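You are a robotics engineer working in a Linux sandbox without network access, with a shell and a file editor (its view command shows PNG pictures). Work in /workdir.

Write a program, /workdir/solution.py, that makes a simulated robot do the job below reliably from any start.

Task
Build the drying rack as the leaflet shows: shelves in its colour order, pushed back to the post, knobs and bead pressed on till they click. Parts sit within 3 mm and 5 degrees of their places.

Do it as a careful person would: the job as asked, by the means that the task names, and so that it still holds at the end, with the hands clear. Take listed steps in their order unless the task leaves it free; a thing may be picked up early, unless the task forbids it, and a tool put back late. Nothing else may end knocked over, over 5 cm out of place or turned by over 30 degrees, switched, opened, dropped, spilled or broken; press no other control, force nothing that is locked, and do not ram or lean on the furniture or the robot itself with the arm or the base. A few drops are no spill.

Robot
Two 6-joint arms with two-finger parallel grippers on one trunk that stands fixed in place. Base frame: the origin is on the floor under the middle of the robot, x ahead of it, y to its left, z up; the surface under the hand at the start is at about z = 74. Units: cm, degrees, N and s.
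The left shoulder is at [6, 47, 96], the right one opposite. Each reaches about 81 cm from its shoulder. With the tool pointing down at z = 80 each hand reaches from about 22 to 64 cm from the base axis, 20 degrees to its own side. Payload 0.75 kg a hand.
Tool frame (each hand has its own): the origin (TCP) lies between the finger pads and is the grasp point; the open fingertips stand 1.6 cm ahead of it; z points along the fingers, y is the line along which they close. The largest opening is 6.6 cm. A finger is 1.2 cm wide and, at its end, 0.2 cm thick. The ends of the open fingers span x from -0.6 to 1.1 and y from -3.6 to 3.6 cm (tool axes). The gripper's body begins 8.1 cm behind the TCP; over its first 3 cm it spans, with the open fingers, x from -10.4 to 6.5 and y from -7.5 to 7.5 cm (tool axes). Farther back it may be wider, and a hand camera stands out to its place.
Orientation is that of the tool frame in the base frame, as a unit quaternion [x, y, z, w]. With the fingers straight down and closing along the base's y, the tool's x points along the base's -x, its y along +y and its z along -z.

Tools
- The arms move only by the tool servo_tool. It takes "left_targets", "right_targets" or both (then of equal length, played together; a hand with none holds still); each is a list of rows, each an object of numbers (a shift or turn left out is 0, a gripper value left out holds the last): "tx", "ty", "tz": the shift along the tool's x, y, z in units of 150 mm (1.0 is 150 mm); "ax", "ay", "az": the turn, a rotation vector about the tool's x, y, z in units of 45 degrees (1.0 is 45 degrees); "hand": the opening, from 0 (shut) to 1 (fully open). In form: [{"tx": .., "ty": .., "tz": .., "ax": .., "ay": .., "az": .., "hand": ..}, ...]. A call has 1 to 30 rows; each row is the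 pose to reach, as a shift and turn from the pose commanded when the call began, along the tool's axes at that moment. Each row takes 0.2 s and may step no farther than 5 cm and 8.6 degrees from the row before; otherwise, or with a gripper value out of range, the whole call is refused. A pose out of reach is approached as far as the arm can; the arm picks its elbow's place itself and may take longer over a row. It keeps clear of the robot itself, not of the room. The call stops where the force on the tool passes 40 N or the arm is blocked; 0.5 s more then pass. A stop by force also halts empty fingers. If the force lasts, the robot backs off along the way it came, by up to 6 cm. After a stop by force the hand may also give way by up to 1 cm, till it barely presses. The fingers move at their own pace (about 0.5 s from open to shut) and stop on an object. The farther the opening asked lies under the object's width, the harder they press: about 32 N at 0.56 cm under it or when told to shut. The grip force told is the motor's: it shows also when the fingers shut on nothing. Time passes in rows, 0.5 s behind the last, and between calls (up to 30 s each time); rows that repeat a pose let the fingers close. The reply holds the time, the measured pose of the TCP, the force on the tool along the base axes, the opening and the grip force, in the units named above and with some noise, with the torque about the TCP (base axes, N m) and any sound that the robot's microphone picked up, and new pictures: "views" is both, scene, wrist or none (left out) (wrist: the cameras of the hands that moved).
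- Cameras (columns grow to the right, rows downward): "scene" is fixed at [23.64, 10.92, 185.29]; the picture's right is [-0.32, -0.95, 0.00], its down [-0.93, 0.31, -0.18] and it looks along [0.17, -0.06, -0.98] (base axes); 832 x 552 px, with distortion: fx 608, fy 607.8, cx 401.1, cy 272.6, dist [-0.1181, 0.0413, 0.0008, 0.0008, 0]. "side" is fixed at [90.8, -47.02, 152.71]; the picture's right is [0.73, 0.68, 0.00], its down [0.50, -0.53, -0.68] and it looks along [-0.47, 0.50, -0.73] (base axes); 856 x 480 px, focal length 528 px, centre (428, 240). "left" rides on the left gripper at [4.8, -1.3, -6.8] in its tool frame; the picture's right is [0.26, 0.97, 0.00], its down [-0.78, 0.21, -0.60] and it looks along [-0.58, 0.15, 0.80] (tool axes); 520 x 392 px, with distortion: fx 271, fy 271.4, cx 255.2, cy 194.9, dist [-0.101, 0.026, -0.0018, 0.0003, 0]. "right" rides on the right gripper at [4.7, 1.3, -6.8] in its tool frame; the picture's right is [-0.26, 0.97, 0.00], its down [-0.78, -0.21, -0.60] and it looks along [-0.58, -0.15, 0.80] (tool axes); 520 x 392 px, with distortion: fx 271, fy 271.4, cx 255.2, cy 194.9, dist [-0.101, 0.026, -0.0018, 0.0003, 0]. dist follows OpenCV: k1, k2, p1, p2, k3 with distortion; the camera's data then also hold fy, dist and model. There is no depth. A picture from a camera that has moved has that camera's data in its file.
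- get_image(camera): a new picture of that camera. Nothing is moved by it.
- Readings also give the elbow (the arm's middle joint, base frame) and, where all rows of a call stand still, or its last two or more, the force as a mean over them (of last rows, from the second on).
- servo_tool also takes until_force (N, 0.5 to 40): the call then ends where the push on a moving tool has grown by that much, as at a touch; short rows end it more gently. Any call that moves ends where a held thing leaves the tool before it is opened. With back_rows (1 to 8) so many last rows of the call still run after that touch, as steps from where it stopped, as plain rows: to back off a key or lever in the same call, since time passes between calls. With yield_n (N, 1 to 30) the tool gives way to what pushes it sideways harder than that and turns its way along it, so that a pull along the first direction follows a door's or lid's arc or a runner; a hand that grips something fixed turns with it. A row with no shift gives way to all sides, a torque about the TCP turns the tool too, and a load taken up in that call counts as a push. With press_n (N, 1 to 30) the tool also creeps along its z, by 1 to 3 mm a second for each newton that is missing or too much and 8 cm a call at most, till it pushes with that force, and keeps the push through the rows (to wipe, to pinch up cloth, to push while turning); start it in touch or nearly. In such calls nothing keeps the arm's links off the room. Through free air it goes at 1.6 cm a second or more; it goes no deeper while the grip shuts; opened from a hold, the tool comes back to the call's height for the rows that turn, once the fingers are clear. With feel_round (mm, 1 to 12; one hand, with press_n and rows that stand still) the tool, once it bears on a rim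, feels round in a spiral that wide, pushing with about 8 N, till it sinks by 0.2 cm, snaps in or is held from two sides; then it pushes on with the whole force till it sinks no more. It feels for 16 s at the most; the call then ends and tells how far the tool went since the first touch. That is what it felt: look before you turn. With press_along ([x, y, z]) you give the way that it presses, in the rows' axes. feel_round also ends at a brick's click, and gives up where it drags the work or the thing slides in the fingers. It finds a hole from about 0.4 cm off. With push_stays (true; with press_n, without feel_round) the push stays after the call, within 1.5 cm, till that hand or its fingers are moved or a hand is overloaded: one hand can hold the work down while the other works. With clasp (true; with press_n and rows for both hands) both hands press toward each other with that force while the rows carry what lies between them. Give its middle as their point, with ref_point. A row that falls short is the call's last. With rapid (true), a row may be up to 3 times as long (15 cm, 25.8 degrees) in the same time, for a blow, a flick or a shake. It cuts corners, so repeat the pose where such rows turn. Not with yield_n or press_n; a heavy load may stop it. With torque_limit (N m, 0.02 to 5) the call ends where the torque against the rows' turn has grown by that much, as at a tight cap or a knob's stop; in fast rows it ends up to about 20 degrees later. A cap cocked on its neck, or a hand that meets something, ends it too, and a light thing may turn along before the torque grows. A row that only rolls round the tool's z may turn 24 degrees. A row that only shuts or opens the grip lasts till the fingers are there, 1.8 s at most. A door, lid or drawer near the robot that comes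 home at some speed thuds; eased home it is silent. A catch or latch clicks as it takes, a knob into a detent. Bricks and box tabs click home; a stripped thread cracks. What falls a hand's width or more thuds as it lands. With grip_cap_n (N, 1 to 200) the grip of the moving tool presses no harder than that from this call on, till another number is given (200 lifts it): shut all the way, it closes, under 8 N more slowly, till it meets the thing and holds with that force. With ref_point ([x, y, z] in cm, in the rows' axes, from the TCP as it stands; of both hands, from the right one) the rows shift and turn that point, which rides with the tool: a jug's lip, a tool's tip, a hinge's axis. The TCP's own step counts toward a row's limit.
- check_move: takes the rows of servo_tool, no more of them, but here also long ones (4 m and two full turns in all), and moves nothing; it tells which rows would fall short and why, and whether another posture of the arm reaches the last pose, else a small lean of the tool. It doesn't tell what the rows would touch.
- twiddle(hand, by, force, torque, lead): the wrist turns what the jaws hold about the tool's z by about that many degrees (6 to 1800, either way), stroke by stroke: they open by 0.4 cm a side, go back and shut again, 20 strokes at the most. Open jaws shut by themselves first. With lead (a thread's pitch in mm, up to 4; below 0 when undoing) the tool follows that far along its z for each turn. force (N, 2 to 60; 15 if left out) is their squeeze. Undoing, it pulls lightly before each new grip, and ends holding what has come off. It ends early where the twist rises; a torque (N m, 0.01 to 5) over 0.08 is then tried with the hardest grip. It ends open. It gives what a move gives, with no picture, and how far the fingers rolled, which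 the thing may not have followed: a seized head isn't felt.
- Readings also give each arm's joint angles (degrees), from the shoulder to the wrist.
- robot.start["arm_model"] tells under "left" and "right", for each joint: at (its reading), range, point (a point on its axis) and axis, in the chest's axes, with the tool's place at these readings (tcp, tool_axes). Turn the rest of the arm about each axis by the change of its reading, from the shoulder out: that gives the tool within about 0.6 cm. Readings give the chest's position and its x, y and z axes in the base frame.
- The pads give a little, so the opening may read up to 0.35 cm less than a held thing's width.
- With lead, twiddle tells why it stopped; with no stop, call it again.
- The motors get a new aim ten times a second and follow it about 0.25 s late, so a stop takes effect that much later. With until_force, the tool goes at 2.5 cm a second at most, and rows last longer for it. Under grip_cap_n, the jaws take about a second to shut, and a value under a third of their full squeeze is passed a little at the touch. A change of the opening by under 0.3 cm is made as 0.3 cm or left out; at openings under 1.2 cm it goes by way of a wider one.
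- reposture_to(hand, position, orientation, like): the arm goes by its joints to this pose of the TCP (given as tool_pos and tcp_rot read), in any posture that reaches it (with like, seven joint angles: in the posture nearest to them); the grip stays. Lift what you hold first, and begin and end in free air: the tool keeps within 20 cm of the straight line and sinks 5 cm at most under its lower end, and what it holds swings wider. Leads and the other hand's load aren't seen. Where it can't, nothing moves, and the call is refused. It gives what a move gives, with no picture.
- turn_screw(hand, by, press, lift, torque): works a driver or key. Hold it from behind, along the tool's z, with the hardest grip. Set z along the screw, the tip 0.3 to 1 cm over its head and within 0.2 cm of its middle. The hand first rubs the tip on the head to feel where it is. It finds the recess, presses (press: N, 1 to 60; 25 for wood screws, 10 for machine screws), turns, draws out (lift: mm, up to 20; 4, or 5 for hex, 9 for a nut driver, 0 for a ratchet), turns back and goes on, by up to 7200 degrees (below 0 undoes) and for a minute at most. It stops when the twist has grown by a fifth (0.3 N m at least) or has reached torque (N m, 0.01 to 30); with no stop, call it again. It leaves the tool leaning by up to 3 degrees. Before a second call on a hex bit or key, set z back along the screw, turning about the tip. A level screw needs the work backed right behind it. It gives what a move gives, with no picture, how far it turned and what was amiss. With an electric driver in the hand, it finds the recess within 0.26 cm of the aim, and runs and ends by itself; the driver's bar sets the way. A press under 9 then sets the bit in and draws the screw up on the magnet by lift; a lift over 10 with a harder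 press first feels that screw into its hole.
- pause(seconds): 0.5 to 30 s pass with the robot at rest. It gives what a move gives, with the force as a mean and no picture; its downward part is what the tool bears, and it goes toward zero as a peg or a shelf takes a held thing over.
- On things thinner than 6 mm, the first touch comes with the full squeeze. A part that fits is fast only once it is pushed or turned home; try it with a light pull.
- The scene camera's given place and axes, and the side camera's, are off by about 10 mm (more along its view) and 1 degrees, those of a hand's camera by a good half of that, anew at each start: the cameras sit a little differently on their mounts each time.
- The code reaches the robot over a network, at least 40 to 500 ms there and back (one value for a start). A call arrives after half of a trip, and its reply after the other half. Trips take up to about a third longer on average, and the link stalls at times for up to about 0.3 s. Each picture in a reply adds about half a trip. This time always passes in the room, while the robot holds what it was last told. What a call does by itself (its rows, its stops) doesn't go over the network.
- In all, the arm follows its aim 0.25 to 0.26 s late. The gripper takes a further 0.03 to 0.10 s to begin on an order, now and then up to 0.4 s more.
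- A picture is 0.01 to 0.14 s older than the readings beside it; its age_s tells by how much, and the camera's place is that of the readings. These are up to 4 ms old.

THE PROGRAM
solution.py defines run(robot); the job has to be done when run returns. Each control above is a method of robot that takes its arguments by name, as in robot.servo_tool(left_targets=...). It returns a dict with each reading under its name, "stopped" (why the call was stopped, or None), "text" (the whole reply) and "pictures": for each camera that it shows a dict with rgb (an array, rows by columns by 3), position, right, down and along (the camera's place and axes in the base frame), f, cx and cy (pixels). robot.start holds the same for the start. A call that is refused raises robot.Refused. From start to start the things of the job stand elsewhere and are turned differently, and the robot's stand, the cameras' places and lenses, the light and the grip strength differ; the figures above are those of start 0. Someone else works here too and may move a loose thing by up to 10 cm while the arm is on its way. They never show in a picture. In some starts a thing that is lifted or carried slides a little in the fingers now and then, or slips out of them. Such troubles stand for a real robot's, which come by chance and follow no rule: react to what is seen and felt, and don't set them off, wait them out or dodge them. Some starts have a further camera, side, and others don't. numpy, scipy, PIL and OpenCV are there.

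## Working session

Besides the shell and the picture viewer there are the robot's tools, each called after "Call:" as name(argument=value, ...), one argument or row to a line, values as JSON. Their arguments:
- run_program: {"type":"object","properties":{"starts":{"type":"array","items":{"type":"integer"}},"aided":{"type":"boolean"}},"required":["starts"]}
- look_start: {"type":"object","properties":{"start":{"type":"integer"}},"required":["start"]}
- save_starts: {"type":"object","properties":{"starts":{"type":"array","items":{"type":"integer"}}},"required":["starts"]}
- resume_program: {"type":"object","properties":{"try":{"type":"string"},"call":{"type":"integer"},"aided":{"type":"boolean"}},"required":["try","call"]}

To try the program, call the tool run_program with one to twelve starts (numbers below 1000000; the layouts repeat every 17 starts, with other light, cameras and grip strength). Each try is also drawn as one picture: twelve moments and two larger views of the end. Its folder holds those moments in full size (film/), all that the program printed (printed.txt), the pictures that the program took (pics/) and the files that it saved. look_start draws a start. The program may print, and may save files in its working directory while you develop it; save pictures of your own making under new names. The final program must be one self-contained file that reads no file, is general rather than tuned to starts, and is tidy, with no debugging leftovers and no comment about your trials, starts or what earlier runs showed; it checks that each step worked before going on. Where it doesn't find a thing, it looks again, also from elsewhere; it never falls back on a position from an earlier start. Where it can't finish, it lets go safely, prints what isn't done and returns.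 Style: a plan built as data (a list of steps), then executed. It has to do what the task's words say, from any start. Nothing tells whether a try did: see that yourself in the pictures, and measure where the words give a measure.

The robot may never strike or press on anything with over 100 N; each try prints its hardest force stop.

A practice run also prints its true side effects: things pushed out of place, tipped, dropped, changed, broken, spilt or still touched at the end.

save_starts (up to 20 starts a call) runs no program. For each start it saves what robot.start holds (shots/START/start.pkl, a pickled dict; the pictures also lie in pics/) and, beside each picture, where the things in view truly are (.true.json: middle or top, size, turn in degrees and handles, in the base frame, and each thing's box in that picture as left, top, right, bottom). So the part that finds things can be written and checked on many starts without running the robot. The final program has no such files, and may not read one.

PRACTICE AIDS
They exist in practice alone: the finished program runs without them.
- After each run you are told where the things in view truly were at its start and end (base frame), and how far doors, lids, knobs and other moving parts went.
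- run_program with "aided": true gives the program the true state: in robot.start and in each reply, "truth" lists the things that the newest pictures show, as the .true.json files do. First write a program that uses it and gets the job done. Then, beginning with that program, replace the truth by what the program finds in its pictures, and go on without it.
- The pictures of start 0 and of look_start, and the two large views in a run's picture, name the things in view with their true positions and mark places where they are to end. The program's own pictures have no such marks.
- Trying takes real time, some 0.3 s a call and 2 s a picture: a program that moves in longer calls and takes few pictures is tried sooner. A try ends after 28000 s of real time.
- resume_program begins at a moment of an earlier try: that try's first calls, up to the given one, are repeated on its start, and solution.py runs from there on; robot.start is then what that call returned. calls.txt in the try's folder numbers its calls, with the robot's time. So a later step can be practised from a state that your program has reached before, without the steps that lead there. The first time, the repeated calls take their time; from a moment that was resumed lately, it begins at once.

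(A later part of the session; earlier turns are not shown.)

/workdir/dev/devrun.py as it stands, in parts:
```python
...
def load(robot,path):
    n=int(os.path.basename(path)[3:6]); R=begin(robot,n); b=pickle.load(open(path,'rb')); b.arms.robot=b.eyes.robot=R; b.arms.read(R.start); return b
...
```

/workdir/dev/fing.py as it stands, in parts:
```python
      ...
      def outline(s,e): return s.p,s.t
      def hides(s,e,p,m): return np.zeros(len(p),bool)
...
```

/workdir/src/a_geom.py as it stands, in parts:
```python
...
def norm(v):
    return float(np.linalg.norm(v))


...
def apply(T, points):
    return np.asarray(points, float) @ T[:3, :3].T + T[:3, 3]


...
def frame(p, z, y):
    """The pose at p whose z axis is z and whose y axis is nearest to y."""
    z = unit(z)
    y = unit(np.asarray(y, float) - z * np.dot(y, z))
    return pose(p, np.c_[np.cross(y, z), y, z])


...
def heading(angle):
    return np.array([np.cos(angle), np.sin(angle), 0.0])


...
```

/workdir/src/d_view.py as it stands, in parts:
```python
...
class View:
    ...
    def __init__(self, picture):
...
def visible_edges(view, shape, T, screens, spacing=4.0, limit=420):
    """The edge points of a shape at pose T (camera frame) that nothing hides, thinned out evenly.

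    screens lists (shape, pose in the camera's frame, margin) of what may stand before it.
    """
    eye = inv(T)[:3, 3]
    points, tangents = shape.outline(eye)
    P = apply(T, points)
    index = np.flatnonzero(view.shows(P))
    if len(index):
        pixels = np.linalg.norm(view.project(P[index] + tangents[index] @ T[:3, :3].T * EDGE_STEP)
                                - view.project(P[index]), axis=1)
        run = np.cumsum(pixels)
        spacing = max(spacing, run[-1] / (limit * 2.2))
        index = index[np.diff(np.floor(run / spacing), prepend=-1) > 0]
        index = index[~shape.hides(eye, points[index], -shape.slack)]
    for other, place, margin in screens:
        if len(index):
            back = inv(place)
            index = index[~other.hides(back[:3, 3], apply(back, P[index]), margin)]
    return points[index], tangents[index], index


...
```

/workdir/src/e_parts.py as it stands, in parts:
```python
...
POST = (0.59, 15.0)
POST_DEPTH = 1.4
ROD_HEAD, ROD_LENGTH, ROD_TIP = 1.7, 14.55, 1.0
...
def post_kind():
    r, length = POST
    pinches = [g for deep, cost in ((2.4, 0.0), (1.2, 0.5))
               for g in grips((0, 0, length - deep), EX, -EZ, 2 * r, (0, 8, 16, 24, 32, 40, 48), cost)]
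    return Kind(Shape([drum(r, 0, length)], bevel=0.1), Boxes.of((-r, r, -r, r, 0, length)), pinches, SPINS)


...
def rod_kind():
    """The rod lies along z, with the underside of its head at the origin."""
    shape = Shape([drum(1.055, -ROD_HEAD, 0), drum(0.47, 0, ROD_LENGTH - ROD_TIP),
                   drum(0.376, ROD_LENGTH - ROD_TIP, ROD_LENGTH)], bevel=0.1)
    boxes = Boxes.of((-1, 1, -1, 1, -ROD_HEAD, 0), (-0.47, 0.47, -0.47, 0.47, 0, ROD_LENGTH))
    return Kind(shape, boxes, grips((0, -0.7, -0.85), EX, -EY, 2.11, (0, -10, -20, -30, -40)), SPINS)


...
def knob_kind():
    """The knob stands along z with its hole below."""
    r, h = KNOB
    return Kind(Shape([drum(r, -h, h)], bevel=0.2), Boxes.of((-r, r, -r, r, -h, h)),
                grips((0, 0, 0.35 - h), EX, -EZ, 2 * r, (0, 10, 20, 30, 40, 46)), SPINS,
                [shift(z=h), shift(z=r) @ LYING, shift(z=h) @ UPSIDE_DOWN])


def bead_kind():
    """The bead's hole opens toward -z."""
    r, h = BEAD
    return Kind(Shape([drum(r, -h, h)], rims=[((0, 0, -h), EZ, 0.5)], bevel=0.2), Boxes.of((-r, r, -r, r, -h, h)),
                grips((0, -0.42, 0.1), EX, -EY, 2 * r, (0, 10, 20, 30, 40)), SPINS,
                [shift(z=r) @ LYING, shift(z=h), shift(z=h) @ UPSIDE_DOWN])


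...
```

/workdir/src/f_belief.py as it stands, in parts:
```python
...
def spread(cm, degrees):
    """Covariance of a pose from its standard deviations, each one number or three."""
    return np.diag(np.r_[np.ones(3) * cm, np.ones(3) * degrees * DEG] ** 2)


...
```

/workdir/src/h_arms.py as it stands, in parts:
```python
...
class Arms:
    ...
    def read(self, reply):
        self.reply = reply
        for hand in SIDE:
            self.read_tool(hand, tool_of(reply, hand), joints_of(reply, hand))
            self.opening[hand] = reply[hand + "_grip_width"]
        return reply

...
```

```bash
cd /workdir; cat src/m_rack.py; cat dev/lib.py dev/devrun.py dev/x5.py dev/x8.py dev/x9.py
```

```text
# ---------------------------------------------------------- building the rack

FACING = -90 * DEG
STANDOFF = 1.8
FLAT = spread((50, 50, 0.03), (0.1, 0.1, 500))


@dataclass
class Seat:
    """Where a part belongs: its pose on its parent, and the way along which it goes in.

    gates are the distances short of the seat at which its nose has to find an opening.
    """
    parent: str
    pose: np.ndarray
    way: np.ndarray
    gates: tuple
    nose: tuple
    sights: tuple = ()
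    sight_way: tuple = (0, 1, -0.7)
    slides: bool = False

    def before(self, short):
        """The part's pose on its parent so far short of the seat; what slides in is held up, with its nose down."""
        T = shift(*(-self.way * short)) @ self.pose
        if self.slides:
            nose = shift(*self.nose)
            T = moved(T, EZ * min(0.55, short)) @ nose @ turn(EX, -min(6.0, short) * DEG) @ inv(nose)
        return T


def panel_seat(side):
    x = side * SLOT_X
    return Seat("base", shift(x, SLOT_Y, 0), -EZ, (TENON,), (0, 0, -TENON),
                [(x, -3.8, 0), (x, 2.2, 0), (x, -6.3, 3), (x, 4.7, 3), (x, -6.3, 9), (0, -7.6, 0)], (side * 0.7, 0.7, -0.6))


def shelf_seat(level):
    z = RAILS[level]
    return Seat("base", shift(0, POST_Y - POST[0] - SHELF_HALF, z), EY, (11.4,), (0, SHELF_HALF, 0),
                [(x, y, z + 1.4) for x in (-5, 5) for y in (-6.5, -10)], (0, 0.6, -0.8), True)


def knob_seat(colour):
    return Seat(colour + " shelf", shift(0, PEG_Y, SHELF_HIGH + KNOB[1]), -EZ, (PEG_TOP - SHELF_HIGH,), (0, 0, -KNOB[1]))


EARS = [(x, SLOT_Y + y, EAR_TOP) for x in (-SLOT_X, SLOT_X) for y in (-1.6, 1.6)]
SEATS = {
    "left panel": panel_seat(-1),
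    "right panel": panel_seat(1),
    "post": Seat("base", shift(0, POST_Y, -POST_DEPTH), -EZ, (POST_DEPTH,), (0, 0, 0),
                 [(0, POST_Y, 0), (0, POST_Y, 3), (0, POST_Y, 7)], (0, 1, -0.6)),
    "yoke": Seat("base", shift(0, SLOT_Y, PANEL_TOP + PLATE), -EZ, (EAR_TOP - PANEL_TOP,), (0, 0, -PLATE),
                 [(x, y, z - 1.5) for x, y, z in EARS] + [(x, -3.4, EAR_TOP + 1.2) for x in (-8, 0, 8)], (0.3, 1, -0.35)),
    "rod": Seat("base", frame((-SLOT_X - PLATE, SLOT_Y, EAR_HOLE), EX, EZ), EX,
                (ROD_LENGTH, ROD_LENGTH - 2 * SLOT_X), (0, 0, ROD_LENGTH), EARS + [(-9, SLOT_Y, EAR_HOLE)], (-0.2, 0.8, -0.6)),
    "bead": Seat("rod", shift(z=ROD_LENGTH - ROD_TIP + BEAD[1]), -EZ, (ROD_TIP,), (0, 0, -BEAD[1])),
}


class Builder(Hands):
    """The steps of the leaflet."""

    def __init__(self, robot):
        super().__init__(robot)
        self.seats = dict(SEATS)

    # The base

    def base_room(self, places):
        """How clear the base is of everything else on the table at each (x, y, yaw)."""
        others = self.fixed[1:] + [self.boxes(n) for n in self.things() if n != "base"]
        return KINDS["base"].boxes.at([self.base_at(p) for p in places]).room(Boxes.join(others))

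    @staticmethod
    def base_at(place):
        return flat(place[0], place[1], TABLE + BASE[2], place[2])

    def site(self):
        """Where both arms reach the rack best, with its front toward them."""
        places = np.array([(x, y, FACING + a * DEG) for x in np.arange(45, 55) for y in np.arange(-18, 18.1, 0.5)
                           for a in range(-20, 21, 5)])
        x, y, yaw = places.T
        cost = ((x - 44) / 4) ** 2 + ((y - 1) / 3) ** 2 + ((yaw - FACING - y / 50) / (10 * DEG)) ** 2
        order = np.argsort(cost)
        for part in np.array_split(order, 20):
            free = part[self.base_room(places[part]) > 1.0]
            if len(free):
                return places[free[0]]
        raise Trouble("there is no room for the base")

    def base_path(self, site):
        """Poses along which the base can slide and turn to the site."""
        T = self.belief.pose("base")
        start = np.r_[T[:2, 3], site[2] + wrap(yaw_of(T) - site[2])]
        middle = np.mean([self.belief.pose(hand + " board")[1, 3] for hand in SIDE])
        nodes = [start, site] + [np.array([x, middle + dy, yaw]) for x in np.arange(39, 55, 3.0)
                                 for dy in (-1.5, 0, 1.5) for yaw in (start[2], site[2])]
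        least = min(0.7, self.base_room([start])[0] - 0.1)

        def length(a, b):
            return norm((a - b) * [1, 1, 9]) + 0.5 + max(0, a[0] + b[0] - 88) * abs(a[2] - b[2])

        def between(a, b):
            count = int(norm((a - b) * [1, 1, 14]) / 1.2) + 1
            return [a + (b - a) * (k + 1) / count for k in range(count)]

        for need in (max(least, 0.7), least, least - 0.5):
            path = shortest_path(nodes, length, lambda i, j: self.base_room(between(nodes[i], nodes[j])).min() >= need)
            if path:
                return [self.base_at(p) for a, b in zip(path, path[1:]) for p in between(a, b)]
        raise Trouble("there is no room to turn the base")

    def square_base(self):
        """Slide the base, by one of its slots, to where the rack is to stand."""
        site = self.site()
        trace("note", "site %s" % site)
        for _ in range(7):
            now = self.belief.pose("base")
            cm, angle = gap(now, self.base_at(site))
            if cm < 0.9 and angle < 4 * DEG:
                return
            path, best = self.base_path(site), None
            for hand in SIDE:
                space = self.space(hand, 3.0, without=["base"], alone=True)
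                for grip in KINDS["base"].grips:
                    postures = line_postures(hand, [backed(now @ grip.tool, HOVER), now @ grip.tool]) or []
                    for place in path if postures else ():
                        q = posture(hand, place @ grip.tool, postures[-1])
                        if q is None or posture(hand, backed(place @ grip.tool, HOVER), q) is None:
                            break
                        postures.append(q)
                    if len(postures) > 2:
                        count = int(np.argmin(np.r_[space.room(postures), -1] > 0)) - 2
                        worth = 10 * count / len(path) - grip.cost - 0.3 * max(map(strain, postures[:max(count, 0) + 2]))
                        if count > 0 and (best is None or worth > best[0]):
                            best = worth, count, Choice(hand, grip, np.eye(4), np.eye(4), 0)
            if best is None:
                raise Trouble("no hand can move the base")
            _, count, choice = best
            trace("note", "drag %s %d/%d cost %.2f" % (choice.hand, count, len(path), choice.grip.cost))
            self.drag(choice, path[:count])
        raise Trouble("the base did not come to its site")

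    def drag(self, choice, path):
        hand = choice.hand
        self.make_way(hand, [T @ choice.grip.tool for T in path[::4] + path[-1:]])
        self.take("base", choice)
        hold = inv(self.belief.local["base"])
        poses = [moved(T @ hold, EZ * 0.1) for T in path]
        self.arms.run(hand, self.arms.readings(hand, poses), free=False)
        self.arms.line(hand, poses[-1], free=False)
        self.let_go(hand, "base", back=HOVER)
        self.belief.loosen("base", spread(0.6, (2, 2, 8)))
        self.belief.assume(None, "base", self.base_at(np.r_[path[-1][:2, 3], yaw_of(path[-1])]), FLAT)
        self.arms.grip(hand, OPEN)
        if not self.eyes.look(hand, "base"):
            raise Missing("base")

    # Parts that go into a seat

    def seated(self, name, short=0.0, put=np.eye(4)):
        """The part's pose in the room when it is so far short of its seat."""
        seat = self.seats[name]
        return self.belief.pose(seat.parent) @ seat.before(short) @ put

    def way(self, name):
        seat = self.seats[name]
        return self.belief.pose(seat.parent)[:3, :3] @ seat.way

    def short(self, name):
        """How far the part is short of its seat."""
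        return float(self.way(name) @ (self.seated(name)[:3, 3] - self.belief.pose(name)[:3, 3]))

    def nose(self, name, put):
        return apply(self.belief.local[name] @ inv(put), self.seats[name].nose)

    def tool_for(self, name, choice, short):
        return self.seated(name, short, choice.put) @ inv(self.belief.local[name])

    def fetch(self, name, hands=tuple(SIDE)):
        """Take a part and bring it before its seat."""
        seat = self.seats[name]
        first = seat.gates[0]
        choice = self.choose(name, [self.seated(name, d) for d in (0, first / 3, first / 1.5, first + STANDOFF)], hands)
        if choice is None:
            raise Trouble("no hand can take the %s to its place" % name)
        trace("note", "choice %s %s cost %.2f grip %.2f" % (name, choice.hand, choice.cost, choice.grip.cost))
        self.take(name, choice)
        self.lift(choice.hand, name, LIFT)
        self.eyes.look(choice.hand, name)
        return choice

    def bring(self, name, choice, watched):
        """Carry the part before its seat, with the other hand's camera looking on if asked."""
        seat, hand = self.seats[name], choice.hand
        first = seat.gates[0]
        poses = [self.tool_for(name, choice, d) for d in (first + STANDOFF, first, first / 2, 0)]
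        cameras = [hand]
        if watched:
            parent = self.belief.pose(seat.parent)
            sweep = self.sweep(hand, poses + [backed(poses[-1], HOVER)], self.arms.opening[hand] + SPARE)
            loads = KINDS[name].boxes.at([T @ self.belief.local[name] for T in poses])
            if self.watch(OTHER[hand], apply(parent, seat.sights), 19, parent[:3, :3] @ seat.sight_way,
                          [sweep, loads], [self.sweep(hand, poses[1:2], self.arms.opening[hand])]):
                cameras.append(OTHER[hand])
        if len(cameras) == 1:
            self.make_way(hand, poses)
        if seat.slides:
            above = moved(poses[0], EZ * max(0.0, PLATFORM + 3 - self.seated(name)[2, 3]))
            self.travel(hand, moved(above, -self.way(name) * 1.5))
            self.arms.line(hand, above)
            self.arms.line(hand, poses[0], 1.0)
        else:
            self.travel(hand, poses[0])
        return cameras

    def align(self, name, choice, short, cameras, marks):
        """Set the part's nose before an opening, by sight."""
        hand = choice.hand
        self.slide(name, choice, short + 1.0)
        for _ in range(3):
            before = self.tool_for(name, choice, short + 1.0)
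            seen = set().union(*[self.eyes.look(camera, *marks, name) for camera in cameras])
            if name not in seen:
                raise Trouble("the %s cannot be seen in the fingers" % name)
            goal, nose = self.tool_for(name, choice, short + 1.0), self.nose(name, choice.put)
            change = norm(apply(goal, nose) - apply(before, nose))
            trace("note", "align %s change %.2f miss %s" % (name, change, self.arms.miss(hand, goal, nose)))
            if change < 0.3:
                break
            self.arms.line(hand, goal, point=nose)
        self.arms.line(hand, self.tool_for(name, choice, short + 0.5), point=nose)
        goal = self.tool_for(name, choice, short + 0.25)
        self.arms.line(hand, goal, point=nose)
        self.arms.settle(hand, goal, nose, self.way(name), 0.08, 4)
        trace("miss", name, self.arms.miss(hand, goal, nose))

    def press(self, name, choice, short, newtons, aside=(0, 0, 0), rows=3):
        """Press the part toward a point of its way in."""
        hand, arms = choice.hand, self.arms
        goal = moved(self.tool_for(name, choice, short), aside)
        start = arms.readings(hand, [arms.tool(hand)])[0]
        end = arms.pressing(hand, goal, self.nose(name, choice.put), self.way(name) * newtons)
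        arms.play({hand: [start + (end - start) * (k + 1) / rows for k in range(rows)]}, free=False)
        trace("note", "press %s %.1f N: short %.2f F %s" % (name, newtons, self.short(name), arms.reply[hand + "_contact_force"]))

    def slide(self, name, choice, short):
        """Take the part along its way in."""
        hand, now = choice.hand, self.short(name)
        count = int(abs(now - short) / 0.8) + 1
        poses = [self.tool_for(name, choice, d) for d in np.linspace(now, short, count + 1)[1:]]
        self.arms.run(hand, self.arms.readings(hand, poses, self.nose(name, choice.put)), free=False)

    def creep(self, name, choice, gate, aside):
        """Take the nose through an opening in short moves; False if it stays on the rim."""
        hand, arms, nose = choice.hand, self.arms, self.nose(name, choice.put)

        def goal(deep):
            return moved(self.tool_for(name, choice, gate - deep), aside)

        arms.line(hand, goal(-0.6), point=nose)
        arms.line(hand, goal(-0.4), point=nose)
        arms.settle(hand, goal(-0.35), nose, self.way(name), 0.08)
        for deep in (-0.2, -0.05, 0.1, 0.25, 0.45, 0.7):
            arms.line(hand, goal(deep), free=deep < -0.1, point=nose)
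            trace("nose", self, name, choice, gate, deep)
            if self.short(name) > gate - deep + 0.3:
                return False
        return True

    def fit(self, name, marks, hands=tuple(SIDE), keep=False):
        """Take a part and put it into its seat."""
        choice = self.fetch(name, hands)
        seat, hand = self.seats[name], choice.hand
        cameras = self.bring(name, choice, True)
        for gate in seat.gates:
            for _ in range(3):
                self.align(name, choice, gate, cameras, marks)
                if self.enter(name, choice, gate, 0.9):
                    break
            else:
                raise Trouble("the %s does not go in" % name)
        self.slide(name, choice, 0.3)
        self.press(name, choice, 0.0, 3.0 if seat.way[2] else 0.0)
        trace("miss", name, self.arms.miss(hand, self.tool_for(name, choice, 0), self.nose(name, choice.put)))
        if not keep:
            self.let_go(hand, name, seat.parent)
            self.eyes.look(cameras[-1], *marks, name)
            trace("seat", name, offset(self.seated(name, 0, choice.put), self.belief.pose(name)))
        return choice
import glob,os
_here='/workdir/src'
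for _f in ['_head.py']+sorted(os.path.basename(f) for f in glob.glob(_here+'/[a-y]_*.py')):
    exec(compile(open(_here+'/'+_f).read(),_here+'/'+_f,'exec'),globals())
import pickle,json,sys,time
np.set_printoptions(precision=2,suppress=True,linewidth=200)
"""Development harness: tracing, truth start, checkpoints."""
import lib
from lib import *
import traceback
class Counted:
    def __init__(s,robot,n=0): s.robot=robot; s.n=n; s.start=robot.start; s.Refused=robot.Refused; s.last=robot.start; s.truth={}
    def __getattr__(s,k):
        f=getattr(s.robot,k)
        def g(**kw):
            r=f(**kw); s.n+=1
            if 'time' in r: s.last=r
            extra={a:b for a,b in r.items() if not a.startswith(('left_','right_','chest','time','text','pictures','truth','stopped','taken','stops so','left joints','right joints'))}
            if extra or r['stopped']: log('   !',k,r['stopped'],extra)
            CALLS.append((s.n,k,kw,{a:b for a,b in r.items() if a not in('pictures','text')}))
            return r
        return g
CALLS=[]; G={}
def log(*a):
    R=G.get('robot'); line=('%4d %6.1f '%(R.n,R.last['time']) if R else '')+' '.join(str(x) for x in a)
    G['file'].write(line+'\n'); G['file'].flush()
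U=np.array([1,1,1,57.3,57.3,57.3])
def trace(kind,*a):
    if kind=='see':
        cam,name,view,m,prior,sur=a
        log('  see',cam,name,'sup %.2f n %d far %.0f sur %.0f'%(m.support,len(m.points),norm(m.points.mean(0)),sur),offset(prior,m.pose)*U)
        if G.get('view') is not view: G['view']=view; G['im']=cv2.resize(view.rgb[...,::-1],None,fx=2,fy=2,interpolation=cv2.INTER_CUBIC)
        for u,v in (view.project(m.points)+0.5)*2-0.5: cv2.circle(G['im'],(int(round(u)),int(round(v))),1,(0,255,0) if m.support>=lib.SURE else (255,0,255),-1)
        os.makedirs('ov',exist_ok=True); cv2.imwrite('ov/%03d_%s.jpg'%(G['robot'].n,cam),G['im'])
    elif kind=='nose':
        b,name,ch,gate,deep=a; seat=b.seats[name]; P=b.belief.pose(name,seat.parent)@inv(ch.put); S=seat.before(gate)
        log('  nose %5.2f'%deep,apply(P,seat.nose)-apply(S,seat.nose),offset(S,P)[3:]/DEG,b.arms.reply[ch.hand+'_contact_force'])
    elif kind=='seat': log('  seat',a[0],a[1]*U)
    else: log(' ',kind,*a)
lib.trace=trace
def start_truth(layout):
    th={}
    for f in glob.glob(f'/workdir/shots/{layout}/pics/*.true.json'):
        for t in json.load(open(f))['things']: th[t['name'],tuple(t['centre'])]=t
    return list(th.values())
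def which_layout(start):
    b=[t for t in start['truth'] if t['name']=='rack base'][0]['centre']
    return min(range(17),key=lambda s:norm(np.array([t for t in start_truth(s) if t['name']=='rack base'][0]['centre'])-b))
def colour_of(layout,t):
    st=pickle.load(open(f'/workdir/shots/{layout}/start.pkl','rb')); best=None
    for cam in('scene','side'):
        p=st['pictures'][cam]; v=View(p)
        for tt in json.load(open(f'/workdir/shots/{layout}/pics/000_{cam}.true.json'))['things']:
            if tt['name']==t['name'] and tt['centre']==t['centre'] and 'box' in tt:
                x0,y0,x1,y1=tt['box']; px=v.rgb[max(y0,0):y1,max(x0,0):x1].reshape(-1,3).astype(float); r,g,b=px.T; s=px.sum(1)+30
                sc={'blue':((b-r)/s>0.2)&(b>g*1.2)&(g>r),'green':((g-r)/s>0.15)&(g>b*1.2),'yellow':((g-b)/s>0.24)&(r>g),'red':((r-g)/s>0.3)}
                for c,m in sc.items():
                    if (c in('blue','yellow'))==(t['centre'][1]>np.mean([u['centre'][1] for u in start_truth(layout) if u['name']=='side panel'])) and len(m) and (best is None or m.mean()>best[0]): best=(m.mean(),c)
    return best[1] if best else '?'
def true_poses(layout):
    out={}; T=start_truth(layout); pans=sorted([t for t in T if t['name']=='side panel'],key=lambda t:-t['centre'][1])
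    for t,nm,sg in zip(pans,('left','right'),(1,-1)):
        yaw=(t['yaw']-(0 if sg>0 else 180))*DEG; P=flat(*t['centre'][:2],74.6+TENON,yaw)@shift(-0.4*sg,0,0); out[nm+' panel']=P
        out[nm+' board']=moved(P@shift(12.5*sg,-10,0),EZ*(74-P[2,3]))
    for t in T:
        n=t['name']; c=np.array(t['centre']); yaw=t.get('yaw',0)*DEG
        if n=='rack base': out['base']=flat(c[0],c[1],76,yaw)
        if n=='stop post': out['post']=flat(c[0],c[1],74.6,0)
        if n=='yoke': out['yoke']=flat(c[0],c[1],76.03,yaw)
        if n=='handle rod': out['rod']=frame(c,out['left board'][:3,0],EZ)@shift(z=-6.42)
        if n=='end bead': out['bead']=frame(c,out['right board'][:3,0],EZ)
        if n=='slatted shelf': out[colour_of(layout,t)+' shelf']=flat(c[0],c[1],c[2]-0.89,yaw)@shift(0,2.28,0)
        if n=='shelf knob': out[colour_of(layout,t)+' knob']=flat(*c,0)@turn(EX,(t['tilt'] if t['tilt']>60 else 0)*DEG)
    for kind in(' shelf',' knob'):
        if '?'+kind in out: out[[c+kind for c in COLOURS if c+kind not in out][0]]=out.pop('?'+kind)
    return out
def init_from_truth(b,layout):
    for n,T in true_poses(layout).items():
        b.belief.put(n,T,spread((0.15,0.15,0.05),(0.3,0.3,1.0)) if 'shelf' not in n and 'knob' not in n else spread(0.2,(3,3,1)))
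def save(b,step):
    R=G['robot']; b.arms.robot=b.eyes.robot=None; rep=b.arms.reply; b.arms.reply=None
    pickle.dump(b,open('ck_%03d_%s.pkl'%(R.n,step.replace(' ','_')),'wb')); b.arms.robot=b.eyes.robot=R; b.arms.reply=rep
def begin(robot,n=0):
    G['file']=open('log.txt','w'); G['robot']=Counted(robot,n); return G['robot']
def load(robot,path):
    n=int(os.path.basename(path)[3:6]); R=begin(robot,n); b=pickle.load(open(path,'rb')); b.arms.robot=b.eyes.robot=R; b.arms.read(R.start); return b
def finish():
    pickle.dump(CALLS,open('calls.pkl','wb'))
def steps(b,plan):
    try:
        for name,f in plan:
            save(b,name); log('STEP',name); f()
    except Exception as e:
        log(traceback.format_exc()); print('failed',name,repr(e))
    finish()
from devrun import *
def run(robot):
    R=begin(robot); b=Builder(R); init_from_truth(b,which_layout(robot.start))
    for i,c in enumerate(COLOURS): b.seats[c+' shelf']=shelf_seat(i); b.seats[c+' knob']=knob_seat(c)
    def survey():
        for h in SIDE: b.rest(h)
        b.eyes.look('scene',*b.things())
        for h in SIDE:
            T=b.belief.pose('base'); P=apply(T,KINDS['base'].shape.corners[::3])
            if b.watch(h,P,26): b.eyes.look(h,'base',h+' board')
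            b.rest(h)
    P=['left panel','right panel']
    steps(b,[('survey',survey),('base',b.square_base),('left panel',lambda:b.fit('left panel',['base'])),('right panel',lambda:b.fit('right panel',['base','left panel'])),
      ('post',lambda:b.fit('post',['base']+P)),('yoke',lambda:b.fit('yoke',P)),('rod',lambda:b.fit('rod',P+['yoke'],keep=True))])
from devrun import *
def run(robot):
    b=load(robot,'/workdir/runs/010_start9/ck_034_left_panel.pkl'); A=b.arms; name='left panel'; marks=['base']
    try:
      choice=b.fetch(name); hand=choice.hand; cams=b.bring(name,choice,True); seat=b.seats[name]; gate=seat.gates[0]
      for o in [(0,0),(0.15,0),(-0.15,0),(0,0.15),(0,-0.15),(0.3,0),(-0.3,0),(0,0.3),(0,-0.3)]:
        b.slide(name,choice,gate+1.0)
        b.belief.loosen('base',spread((0.03,0.03,0),(0,0,0.2))); b.belief.loosen(name,b.eyes.in_fingers(name,spread(0.02,(0.1,0.4,0.1))))
        for c in cams: b.eyes.look(c,'base',name)
        log('--- offset',o); ok=b.creep(name,choice,gate,b.belief.pose('base')[:3,:3]@np.r_[o,0]); log('IN' if ok else 'blocked')
        b.eyes.look(cams[1],'base',name); trace('nose',b,name,choice,gate,9)
    except Exception: log(traceback.format_exc())
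    finish()
from devrun import *
def run(robot):
    R=begin(robot); b=Builder(R); A=b.arms; h='left'; b.rest('right'); L=which_layout(robot.start)
    q=np.array([-47,26,60,2,83,-49] if L==15 else [-42,40,42,18,62,-41])*DEG
    b.go(h,q); T=A.tool(h); pt=inv(T)[:3,:3]@(-EZ*18); rad=heading(q[0]); tan=np.cross(EZ,rad)
    def go(zs,free=True): A.run(h,A.readings(h,[moved(T,EZ*z) for z in zs],pt),free=free)
    def err(): m=-A.miss(h,T,pt); return [m@rad,m@tan,m[2]]
    for nm,park,calls in (('6rows',1,[[0.9],[.75,.6,.45,.3,.15,0]]),('2rows',1,[[0.6],[.3,0]]),('3calls',1,[[0.9],[.7,.5,.35],[.18,0]]),('updown',1,[[0.8,.8,.6,.45,.3,.15,0]]),('6rows nopark',0,[[0.9],[.75,.6,.45,.3,.15,0]])):
        lib.PARK=park; E=[]
        if not park: go([3.5]); go([2,1,0.5,0])
        for k in range(9):
            jig=np.random.normal(size=3)*0.05; T=moved(T,jig)
            for zs in calls: go(zs)
            E.append(err())
        E=np.array(E); log(nm,'mean',E.mean(0),'sd',E.std(0),'rad',E[:,0])
    finish()
```

View /workdir/start0/pics/000_scene.png

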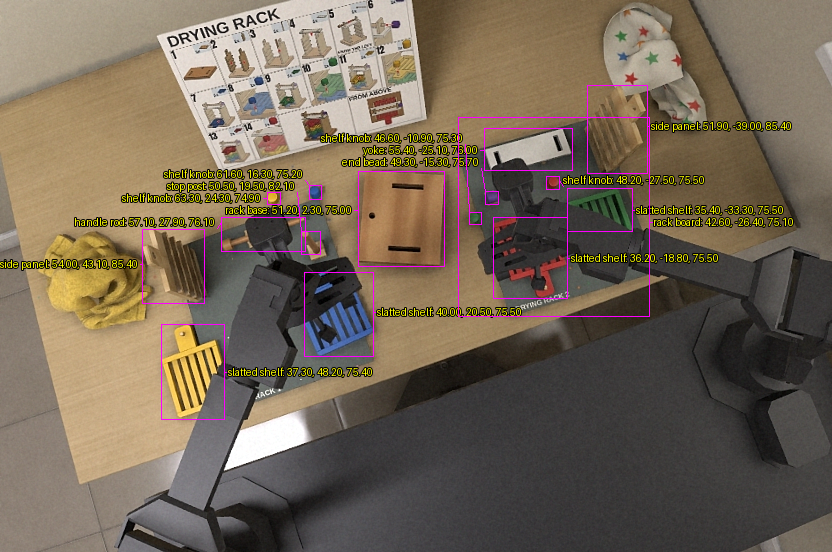

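```bash
cd /workdir; ls runs; grep -n "see" runs/010_start0/log.txt | grep -E "rod|post" | head -30; ls runs/010_start0/pics | wc -l; ls runs/010_start0/pics | tail -40 | tr '\n' ' '
```

```text
002_start15
003_start15
004_start15
004_start32
005_start1
005_start10
005_start2
005_start3
005_start4
005_start7
006_start15
007_start15
008_start0
008_start15
009_start15
010_start0
010_start15
010_start2
010_start9
011_start15
012_start15
013_start15
014_start9
015_start15
016_start15
017_start15
017_start9
5:   3    5.7   see scene post sup 0.91 n 31 far 108 sur 3 [-0.12 -0.15  0.04  0.63 -0.51  0.11]
7:   3    5.7   see scene rod sup 0.66 n 87 far 118 sur 5 [-0.05  0.1  -0.04 -0.06 -0.13 -0.05]
123: 107  183.1   see left post sup 0.82 n 124 far 16 sur 4 [ 0.07 -0.05 -0.01 -0.6  -0.09 -0.03]
127: 114  193.6   see left post sup 0.81 n 128 far 12 sur 15 [ 0.07 -0.14 -0.1   1.71  0.34  0.22]
131: 119  210.1   see left post sup 0.71 n 126 far 12 sur 4 [ 0.02 -0.06  0.02  0.61  0.12  0.07]
135: 120  210.1   see right post sup 0.92 n 80 far 23 sur 6 [ 0.09  0.01  0.01 -0.6   0.36 -0.73]
144: 128  223.0   see right post sup 0.93 n 75 far 23 sur 8 [ 0.08  0.23  0.08  0.01 -0.61  0.04]
171: 154  277.2   see left rod sup 0.61 n 177 far 13 sur 48 [ 0.03  0.16 -0.38 -4.69 -1.36 -0.11]
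174: 163  290.3   see left rod sup 0.49 n 159 far 9 sur 164 [ 0.02 -0.15 -0.09  2.16  0.59  0.13]
176: 167  299.5   see left rod sup 0.68 n 161 far 9 sur 70 [ 0.   -0.19  0.26  7.53  8.89  4.91]
181: 170  303.1   see left rod sup 0.65 n 162 far 9 sur 14 [ 0.    0.   -0.02  0.18 -0.4  -0.23]
190: 178  316.3   see left rod sup 0.67 n 179 far 9 sur 795 [-0.02  0.28 -0.3  20.05  3.28  1.24]
194: 179  316.3   see right rod sup 0.70 n 138 far 18 sur 91 [-0.22  0.09 -0.22  0.04  0.96  4.84]
199: 181  320.0   see left rod sup 0.58 n 175 far 9 sur 288 [-0.15  0.17  0.11 17.22 -2.07 -6.82]
203: 182  320.0   see right rod sup 0.65 n 121 far 18 sur 16 [ 0.25 -0.01  0.05  2.01 -1.73 -0.72]
208: 184  324.0   see left rod sup 0.69 n 186 far 8 sur 212 [-0.02  0.19 -0.31  6.51  3.9   8.49]
212: 185  324.0   see right rod sup 0.63 n 123 far 17 sur 15 [ 0.05 -0.18 -0.01 -2.71  0.23 -0.17]
227: 195  336.5   see left rod sup 0.67 n 180 far 8 sur 8 [ 0.    0.02 -0.07  0.22  1.04  1.39]
231: 196  336.5   see right rod sup 0.62 n 118 far 17 sur 2 [ 0.    0.01 -0.02  0.14 -0.21  0.08]
245: 205  347.8   see left rod sup 0.68 n 176 far 8 sur 4 [ 0.    0.01 -0.05  0.22  0.79  0.74]
249: 206  347.8   see right rod sup 0.62 n 116 far 17 sur 0 [-0.    0.   -0.01  0.08 -0.09  0.06]
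110
168_right.json 168_right.png 173_right.json 173_right.png 174_left.json 174_left.png 183_left.json 183_left.png 186_left.json 186_left.png 195_left.json 195_left.png 200_left.json 200_left.png 201_right.json 201_right.png 203_left.json 203_left.png 204_right.json 204_right.png 212_left.json 212_left.png 213_right.json 213_right.png 215_left.json 215_left.png 216_right.json 216_right.png 218_left.json 218_left.png 219_right.json 219_right.png 230_left.json 230_left.png 231_right.json 231_right.png 241_left.json 241_left.png 242_right.json 242_right.png 
```

```bash
cd /workdir; ls runs/010_start0/ov | tr '\n' ' '; python - <<'E'
import cv2,numpy as np
a=cv2.imread('runs/010_start0/pics/186_left.png'); b=cv2.imread('runs/010_start0/pics/195_left.png')
cv2.imwrite('v/m.png',np.hstack([cv2.resize(x,None,fx=1.6,fy=1.6,interpolation=cv2.INTER_CUBIC) for x in (a,b)]))
E
```

```text
003_scene.jpg 005_left.jpg 008_right.jpg 011_left.jpg 021_left.jpg 023_left.jpg 030_left.jpg 034_left.jpg 035_right.jpg 044_left.jpg 045_right.jpg 047_left.jpg 048_right.jpg 060_right.jpg 062_right.jpg 069_right.jpg 073_right.jpg 074_left.jpg 081_right.jpg 082_left.jpg 084_right.jpg 085_left.jpg 094_right.jpg 095_left.jpg 105_left.jpg 107_left.jpg 114_left.jpg 119_left.jpg 120_right.jpg 128_right.jpg 130_right.jpg 139_right.jpg 143_right.jpg 144_left.jpg 152_left.jpg 154_left.jpg 163_left.jpg 167_left.jpg 168_right.jpg 170_left.jpg 171_right.jpg 178_left.jpg 179_right.jpg 181_left.jpg 182_right.jpg 184_left.jpg 185_right.jpg 195_left.jpg 196_right.jpg 205_left.jpg 206_right.jpg 
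```

View /workdir/v/m.png

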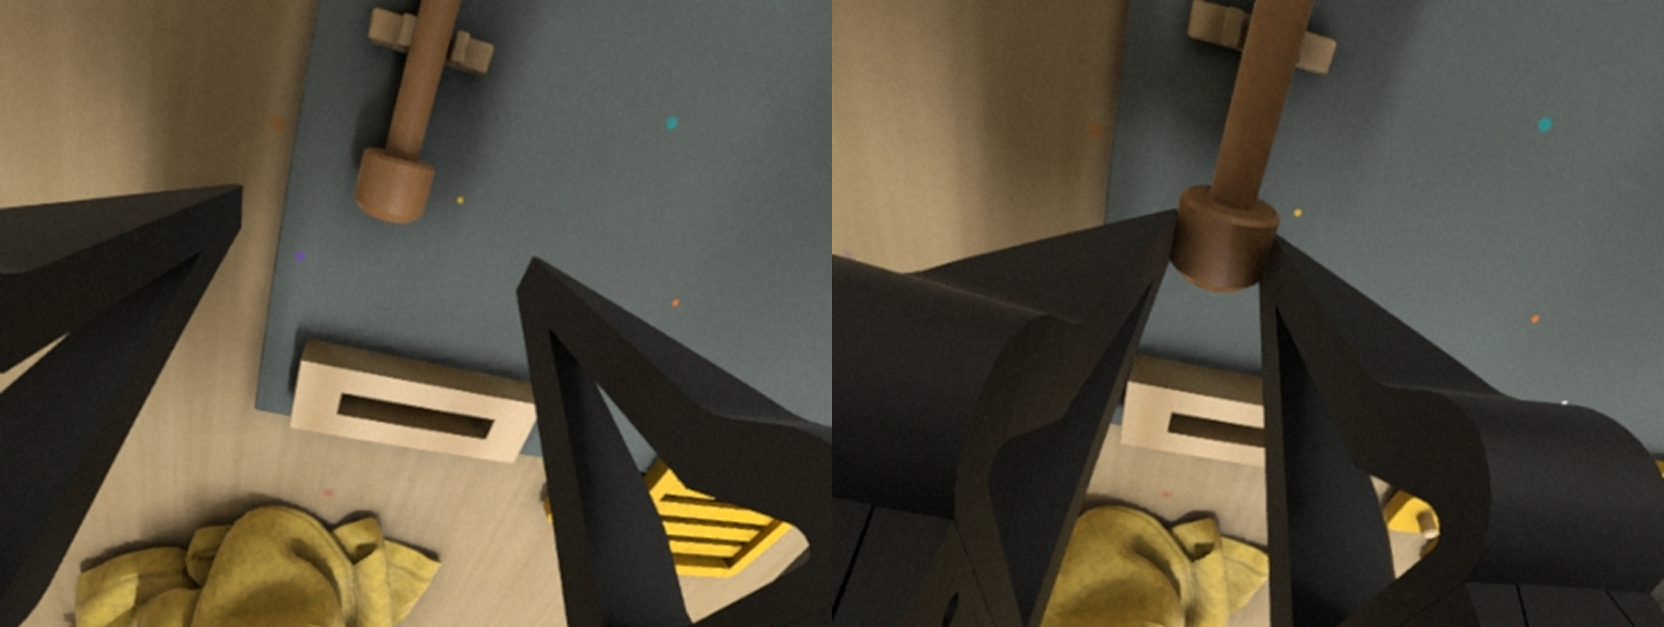

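```bash
cd /workdir; python - <<'E'
import json
seen=set()
for c in ('scene','side'):
  for t in json.load(open(f'shots/0/pics/000_{c}.true.json'))['things']:
    if t['name'] not in seen: seen.add(t['name']); print({k:v for k,v in t.items() if k!='box'})
E
python - <<'E'
import re
p='/workdir/src/b_shape.py'; s=open(p).read()
old=s[s.index('def drum('):s.index('class Shape:')]
new='''def drum(radius, z0, z1, x=0.0, y=0.0, bevel=0.0):
    """A cylinder along z, with bevelled rims."""
    rings = [(radius - bevel, z0), (radius, z0 + bevel), (radius, z1 - bevel), (radius - bevel, z1)]
    solid = Solid([(x, y, z) + r * heading(a * DEG) for r, z in rings for a in range(0, 360, 30)], True)
    solid.drum = (radius, z0, z1, np.array([x, y, 0.0]), bevel)
    return solid


def circle(radius):
    """Outward directions and tangents of points spread round a circle about z."""
    a = np.linspace(0, 2 * np.pi, int(2 * np.pi * radius / EDGE_STEP * 1.5 + 0.37), endpoint=False)
    return np.c_[np.cos(a), np.sin(a), 0 * a], np.c_[-np.sin(a), np.cos(a), 0 * a]


'''
s=s.replace(old,new)
s=s.replace('def __init__(self, solids, rims=(), lines=(), blank=(), bevel=0.0):','def __init__(self, solids, rims=(), lines=(), blank=()):')
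s=s.replace('''        points, tangents = [], []
        for a, b in [line for s in solids''','''        points, tangents = [np.zeros((0, 3))], [np.zeros((0, 3))]
        for a, b in [line for s in solids''')
old=s[s.index('        self.drums = [s.drum'):s.index('        self.points, self.tangents = np.concatenate(points)')]
new='''        for centre, axis, radius in rims:
            T, (out, along) = frame(centre, axis, EY), circle(radius)
            points.append(apply(T, out * radius))
            tangents.append(along @ T[:3, :3].T)
        self.drums = [s.drum for s in solids if s.smooth]
'''
s=s.replace(old,new)
s=s.replace("        self.slack = 0.025 + bevel * 0.5\n","")
old=s[s.index('    def outline(self, eye):'):s.index('    def hides(self, eye, points, margin):\n        """Which points it hides')]
new='''    def outline(self, eye):
        """Edge points and their tangents, with the outlines of cylinders as the eye sees them."""
        points, tangents = [self.points], [self.tangents]
        for r, z0, z1, axis, bevel in self.drums:
            d, (out, along) = eye - axis, circle(r)
            for way in (-1, 1) if norm(d[:2]) > r * 1.05 else ():
                foot = axis + r * heading(math.atan2(d[1], d[0]) + way * math.acos(r / norm(d[:2])))
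                p, t = self.spread(foot + EZ * (z0 + bevel), foot + EZ * (z1 - bevel))
                points.append(p)
                tangents.append(t)
            for z, way in ((z0, -1), (z1, 1)):
                inner, outer = out * (r - bevel) + EZ * z, out * r + EZ * (z - way * bevel)
                end, flank = way * (d[2] - z) > 0, np.sum((d - outer) * out, 1) > 0
                slope = np.sum((d - inner) * (out + way * EZ), 1) > 0
                for ring, keep in ((inner, slope != end), (outer, slope != flank)):
                    points.append(axis + ring[keep])
                    tangents.append(along[keep])
        return np.concatenate(points), np.concatenate(tangents)

'''
s=s.replace(old,new)
open(p,'w').write(s)
p='/workdir/src/d_view.py'; s=open(p).read()
s=s.replace('-shape.slack)','-0.025)'); open(p,'w').write(s)
p='/workdir/src/e_parts.py'; s=open(p).read()
s=s.replace('POST_DEPTH = 1.4','POST_DEPTH = 1.8')
s=s.replace('Shape([drum(r, 0, length)], bevel=0.1)','Shape([drum(r, 0, length, bevel=0.1)])')
s=s.replace('''Shape([drum(1.055, -ROD_HEAD, 0), drum(0.47, 0, ROD_LENGTH - ROD_TIP),
                   drum(0.376, ROD_LENGTH - ROD_TIP, ROD_LENGTH)], bevel=0.1)''','''Shape([drum(1.055, -ROD_HEAD, 0, bevel=0.17), drum(0.47, 0, ROD_LENGTH - ROD_TIP),
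                   drum(0.376, ROD_LENGTH - ROD_TIP, ROD_LENGTH, bevel=0.1)])''')
s=s.replace('Shape([drum(r, -h, h)], bevel=0.2)','Shape([drum(r, -h, h, bevel=0.2)])')
s=s.replace('Shape([drum(r, -h, h)], rims=[((0, 0, -h), EZ, 0.5)], bevel=0.2)','Shape([drum(r, -h, h, bevel=0.2)], rims=[((0, 0, -h), EZ, 0.5)])')
open(p,'w').write(s)
E
cat dev/cad.py | head -50; ls runs/002_start15/pics | wc -l;  ls runs/003_start15/pics | wc -l; ls runs/004_start15/pics | wc -l
```

```text
{'name': 'rack base', 'centre': [51.2, 2.3, 75.0], 'size': [17.6, 15.2, 2.0], 'yaw': -22.0, 'tilt': 0, 'foot_top_z': [74.0, 76.0]}
{'name': 'side panel', 'centre': [54.0, 43.1, 85.4], 'size': [1.7, 11.0, 21.5], 'yaw': -90.0, 'tilt': 0, 'foot_top_z': [74.6, 96.1]}
{'name': 'stop post', 'centre': [50.5, 19.5, 82.1], 'size': [1.2, 1.2, 15.0], 'yaw': -90.0, 'tilt': 0, 'foot_top_z': [74.6, 89.6]}
{'name': 'yoke', 'centre': [55.4, -25.1, 76.0], 'size': [16.0, 5.2, 0.9], 'yaw': -93.0, 'tilt': 0, 'foot_top_z': [75.6, 76.5]}
{'name': 'handle rod', 'centre': [57.1, 27.9, 76.1], 'size': [2.2, 2.2, 16.4], 'yaw': 0.0, 'tilt': 90, 'foot_top_z': [74.8, 77.4]}
{'name': 'slatted shelf', 'centre': [40.0, 20.5, 75.5], 'size': [11.1, 16.0, 1.9], 'yaw': 95.0, 'tilt': 0, 'foot_top_z': [74.6, 76.5]}
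{'name': 'end bead', 'centre': [49.3, -15.3, 75.7], 'size': [2.2, 2.2, 2.0], 'yaw': 177.0, 'tilt': 90, 'foot_top_z': [74.5, 76.8]}
{'name': 'shelf knob', 'centre': [61.6, 16.3, 75.2], 'size': [2.1, 2.1, 1.8], 'yaw': 131.0, 'tilt': 19, 'foot_top_z': [73.9, 76.5]}
{'name': 'rack board', 'centre': [42.6, -26.4, 75.1], 'size': [30.0, 33.0, 2.2], 'yaw': -93.0, 'tilt': 0, 'foot_top_z': [74.0, 76.2]}
from lib import *
D={'slot_x': 6.09, 'slot_w': 0.96, 'slot_l': 6.07, 'slot_y': -0.8, 'hole_y': 5.63, 'hole_r': 0.61, 'base_x': 8.79, 'base_y': 7.6, 'base_h': 2.0, 'p_t': 0.86, 'p_w': 10.99, 'p_h': 15.0, 'p_ten': 1.7, 'p_tw': 6.0, 'ear_w': 3.17, 'ear_h': 5.0, 'eh_z': 3.27, 'eh_r': 0.57, 'rail_d': 0.82, 'rail_t': 0.6, 'rail_z': 1.4, 'rail_p': 3.24, 'rail_l': 10.97, 'ear_c': 0.25, 's_w': 11.13, 's_l': 11.5, 's_h': 0.83, 's_b': 0.97, 's_e': 0.94, 'sl_w': 1.08, 'sl_p': 1.71, 'sl_z0': 0.0, 'sl_z1': 0.34, 't_w': 3.38, 't_l': 4.58, 't_z0': 0.0, 't_z1': 0.82, 't_r': 0.75, 'peg_y': 3.09, 'peg_r': 0.39, 'peg_z': 1.78, 'y_l': 16.08, 'y_w': 5.22, 'y_h': 0.86, 'ys_x': 6.14, 'ys_w': 1.0, 'ys_l': 3.29, 'r_r': 0.46, 'r_l': 14.7, 'r_hr': 1.05, 'r_hl': 1.71, 'r_tr': 0.37, 'r_tl': 1.0, 'post_r': 0.59, 'post_l': 14.97, 'k_r': 1.03, 'k_h': 1.81, 'b_r': 1.09, 'b_h': 2.02, 'b_hole': 0.49, 'm_x': 15.04, 'm_y': 16.54, 'm_h': 0.6, 'blk': 1.5, 'blk_h': 1.38, 'hold_w': 4.82, 'hold_t': 0.86, 'hold_h': 1.7, 'ear_cz': 0.3, 'rc_l': 0.8, 'rc_z': 0.3, 's_c': 0.3, 's_cl': 0.5}
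def build(name,D):
    globals().update(D)
    if name=='base':
        a,b=slot_x-slot_w/2,slot_x+slot_w/2; y0,y1=slot_y-slot_l/2,slot_y+slot_l/2
        return Shape([box(-base_x,base_x,-base_y,y0,-base_h,0),box(-base_x,base_x,y1,base_y,-base_h,0),box(-a,a,y0,y1,-base_h,0),box(b,base_x,y0,y1,-base_h,0),box(-base_x,-b,y0,y1,-base_h,0)],rims=[((0,hole_y,0),EZ,hole_r)])
    if name=='panel':
        t=p_t/2
        S=[box(-t,t,-p_w/2,p_w/2,0,p_h),box(-t,t,-p_tw/2,p_tw/2,-p_ten,0),Solid([(a*(t-c),b*(ear_w/2-c),z) for a in(-1,1) for b in(-1,1) for c,z in((0,p_h),(0,p_h+ear_h-ear_cz),(ear_c,p_h+ear_h))])]
        S+=[Solid([(x,b*(rail_l/2-dy),rail_z+k*rail_p-dz) for x in(t,t+rail_d) for b in(-1,1) for dy,dz in((0,rail_t),(0,rc_z),(rc_l,0))]) for k in range(4)]
        return Shape(S,rims=[((x,0,p_h+eh_z),EX,eh_r) for x in(-t,t)])
    if name=='shelf':
        w,l=s_w/2,s_l/2
        S=[box(-w,w,-l,-l+s_e,0,s_h),Solid([(a*(w-dx),l-dy,z) for a in(-1,1) for z in(0,s_h) for dx,dy in((0,s_e),(0,s_cl),(s_c,0))]),box(-w,-w+s_b,-l+s_e,l-s_e,0,s_h),box(w-s_b,w,-l+s_e,l-s_e,0,s_h)]
        S+=[box(k*sl_p-sl_w/2,k*sl_p+sl_w/2,-l+s_e,l-s_e,sl_z0,sl_z1) for k in range(-2,3)]
        e=-l-t_l
        out=[(t_w/2,-l)]+[(t_w/2-t_r+t_r*np.cos(a),e+t_r-t_r*np.sin(a)) for a in np.arange(4)*np.pi/6]
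        S+=[Solid([(s*x,y,z) for x,y in out for s in(-1,1) for z in(t_z0,t_z1)]),drum(peg_r,t_z1,peg_z,0,-l-peg_y)]
        return Shape(S)
    if name=='yoke':
        a,b=ys_x-ys_w/2,ys_x+ys_w/2; l,w,s=y_l/2,y_w/2,ys_l/2
        return Shape([box(-l,l,-w,-s,0,y_h),box(-l,l,s,w,0,y_h),box(-a,a,-s,s,0,y_h),box(b,l,-s,s,0,y_h),box(-l,-b,-s,s,0,y_h)])
    if name=='rod': return Shape([drum(r_hr,-r_hl,0),drum(r_r,0,r_l-r_tl),drum(r_tr,r_l-r_tl,r_l)],bevel=0.1)
    if name=='post': return Shape([drum(post_r,0,post_l)],bevel=0.1)
    if name=='knob': return Shape([drum(k_r,-k_h/2,k_h/2)],bevel=0.2)
    if name=='bead': return Shape([drum(b_r,-b_h/2,b_h/2)],rims=[((0,0,-b_h/2),EZ,b_hole)],bevel=0.2)
    if name=='mat': return Shape([box(-m_x,m_x,-m_y,m_y,0,m_h)])
    if name=='block': return Shape([box(-blk,blk,-blk,blk,0,blk_h)])
    if name=='holder':
        t=p_t/2+0.05
        return Shape([box(t,t+hold_t,-hold_w,hold_w,0,hold_h),box(-t-hold_t,-t,-hold_w,hold_w,0,hold_h)])
def draw(view,items,sc=2,roi=None,screens=()):
    """items: (shape, pose in camera frame)"""
    im=cv2.resize(view.rgb[...,::-1],None,fx=sc,fy=sc,interpolation=cv2.INTER_CUBIC)
    for i,(s,T) in enumerate(items):
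        p,t,_=visible_edges(view,s,T,[(a,b,-0.03) for j,(a,b) in enumerate(items) if j!=i]+list(screens),3.0,3000)
        for u,v in (view.project(apply(T,p))+0.5)*sc-0.5: cv2.circle(im,(int(round(u)),int(round(v))),0 if sc<3 else 1,(0,255,0) if i%2==0 else (255,255,0),-1)
    if roi: im=im[roi[1]*sc:roi[3]*sc,roi[0]*sc:roi[2]*sc]
    return im
# start 15
W15=[('base',flat(49.6,-3.4,76,-90*DEG)),('panel',flat(49,38.5,74.6+1.7,-90*DEG)),('panel',flat(49,-44.5,74.6+1.7,90*DEG)),
 ('post',flat(45.5,14.5,74.6,0)),('yoke',flat(51.8,-30,75.6,-90*DEG)),('rod',frame([52.1,22.9+8.2-1.7,76.1],-EY,EZ)),
 ('shelf',flat(34.45,18.7,74.6,-90*DEG)),('shelf',flat(34.45,-39.3,74.6,-90*DEG)),('shelf',flat(34.45,-24.7,74.6,-90*DEG)),
 ('bead',frame([45.1,-20.5,75.7],-EY,EZ)),('knob',flat(46.1,18.3,75.5,0)),('knob',flat(34.8,-13,74.9,0)),('knob',flat(58.1,26.2,74.9,0)),('knob',flat(45,-36,75.5,0)),
 ('mat',flat(39,26,74,-90*DEG)),('mat',flat(39,-32,74,-90*DEG)),('block',flat(45.5,14.5,74.6,0)),('holder',flat(49,38.5,74.6,-90*DEG)),('holder',flat(49,-44.5,74.6,-90*DEG))]
8
40
60
```

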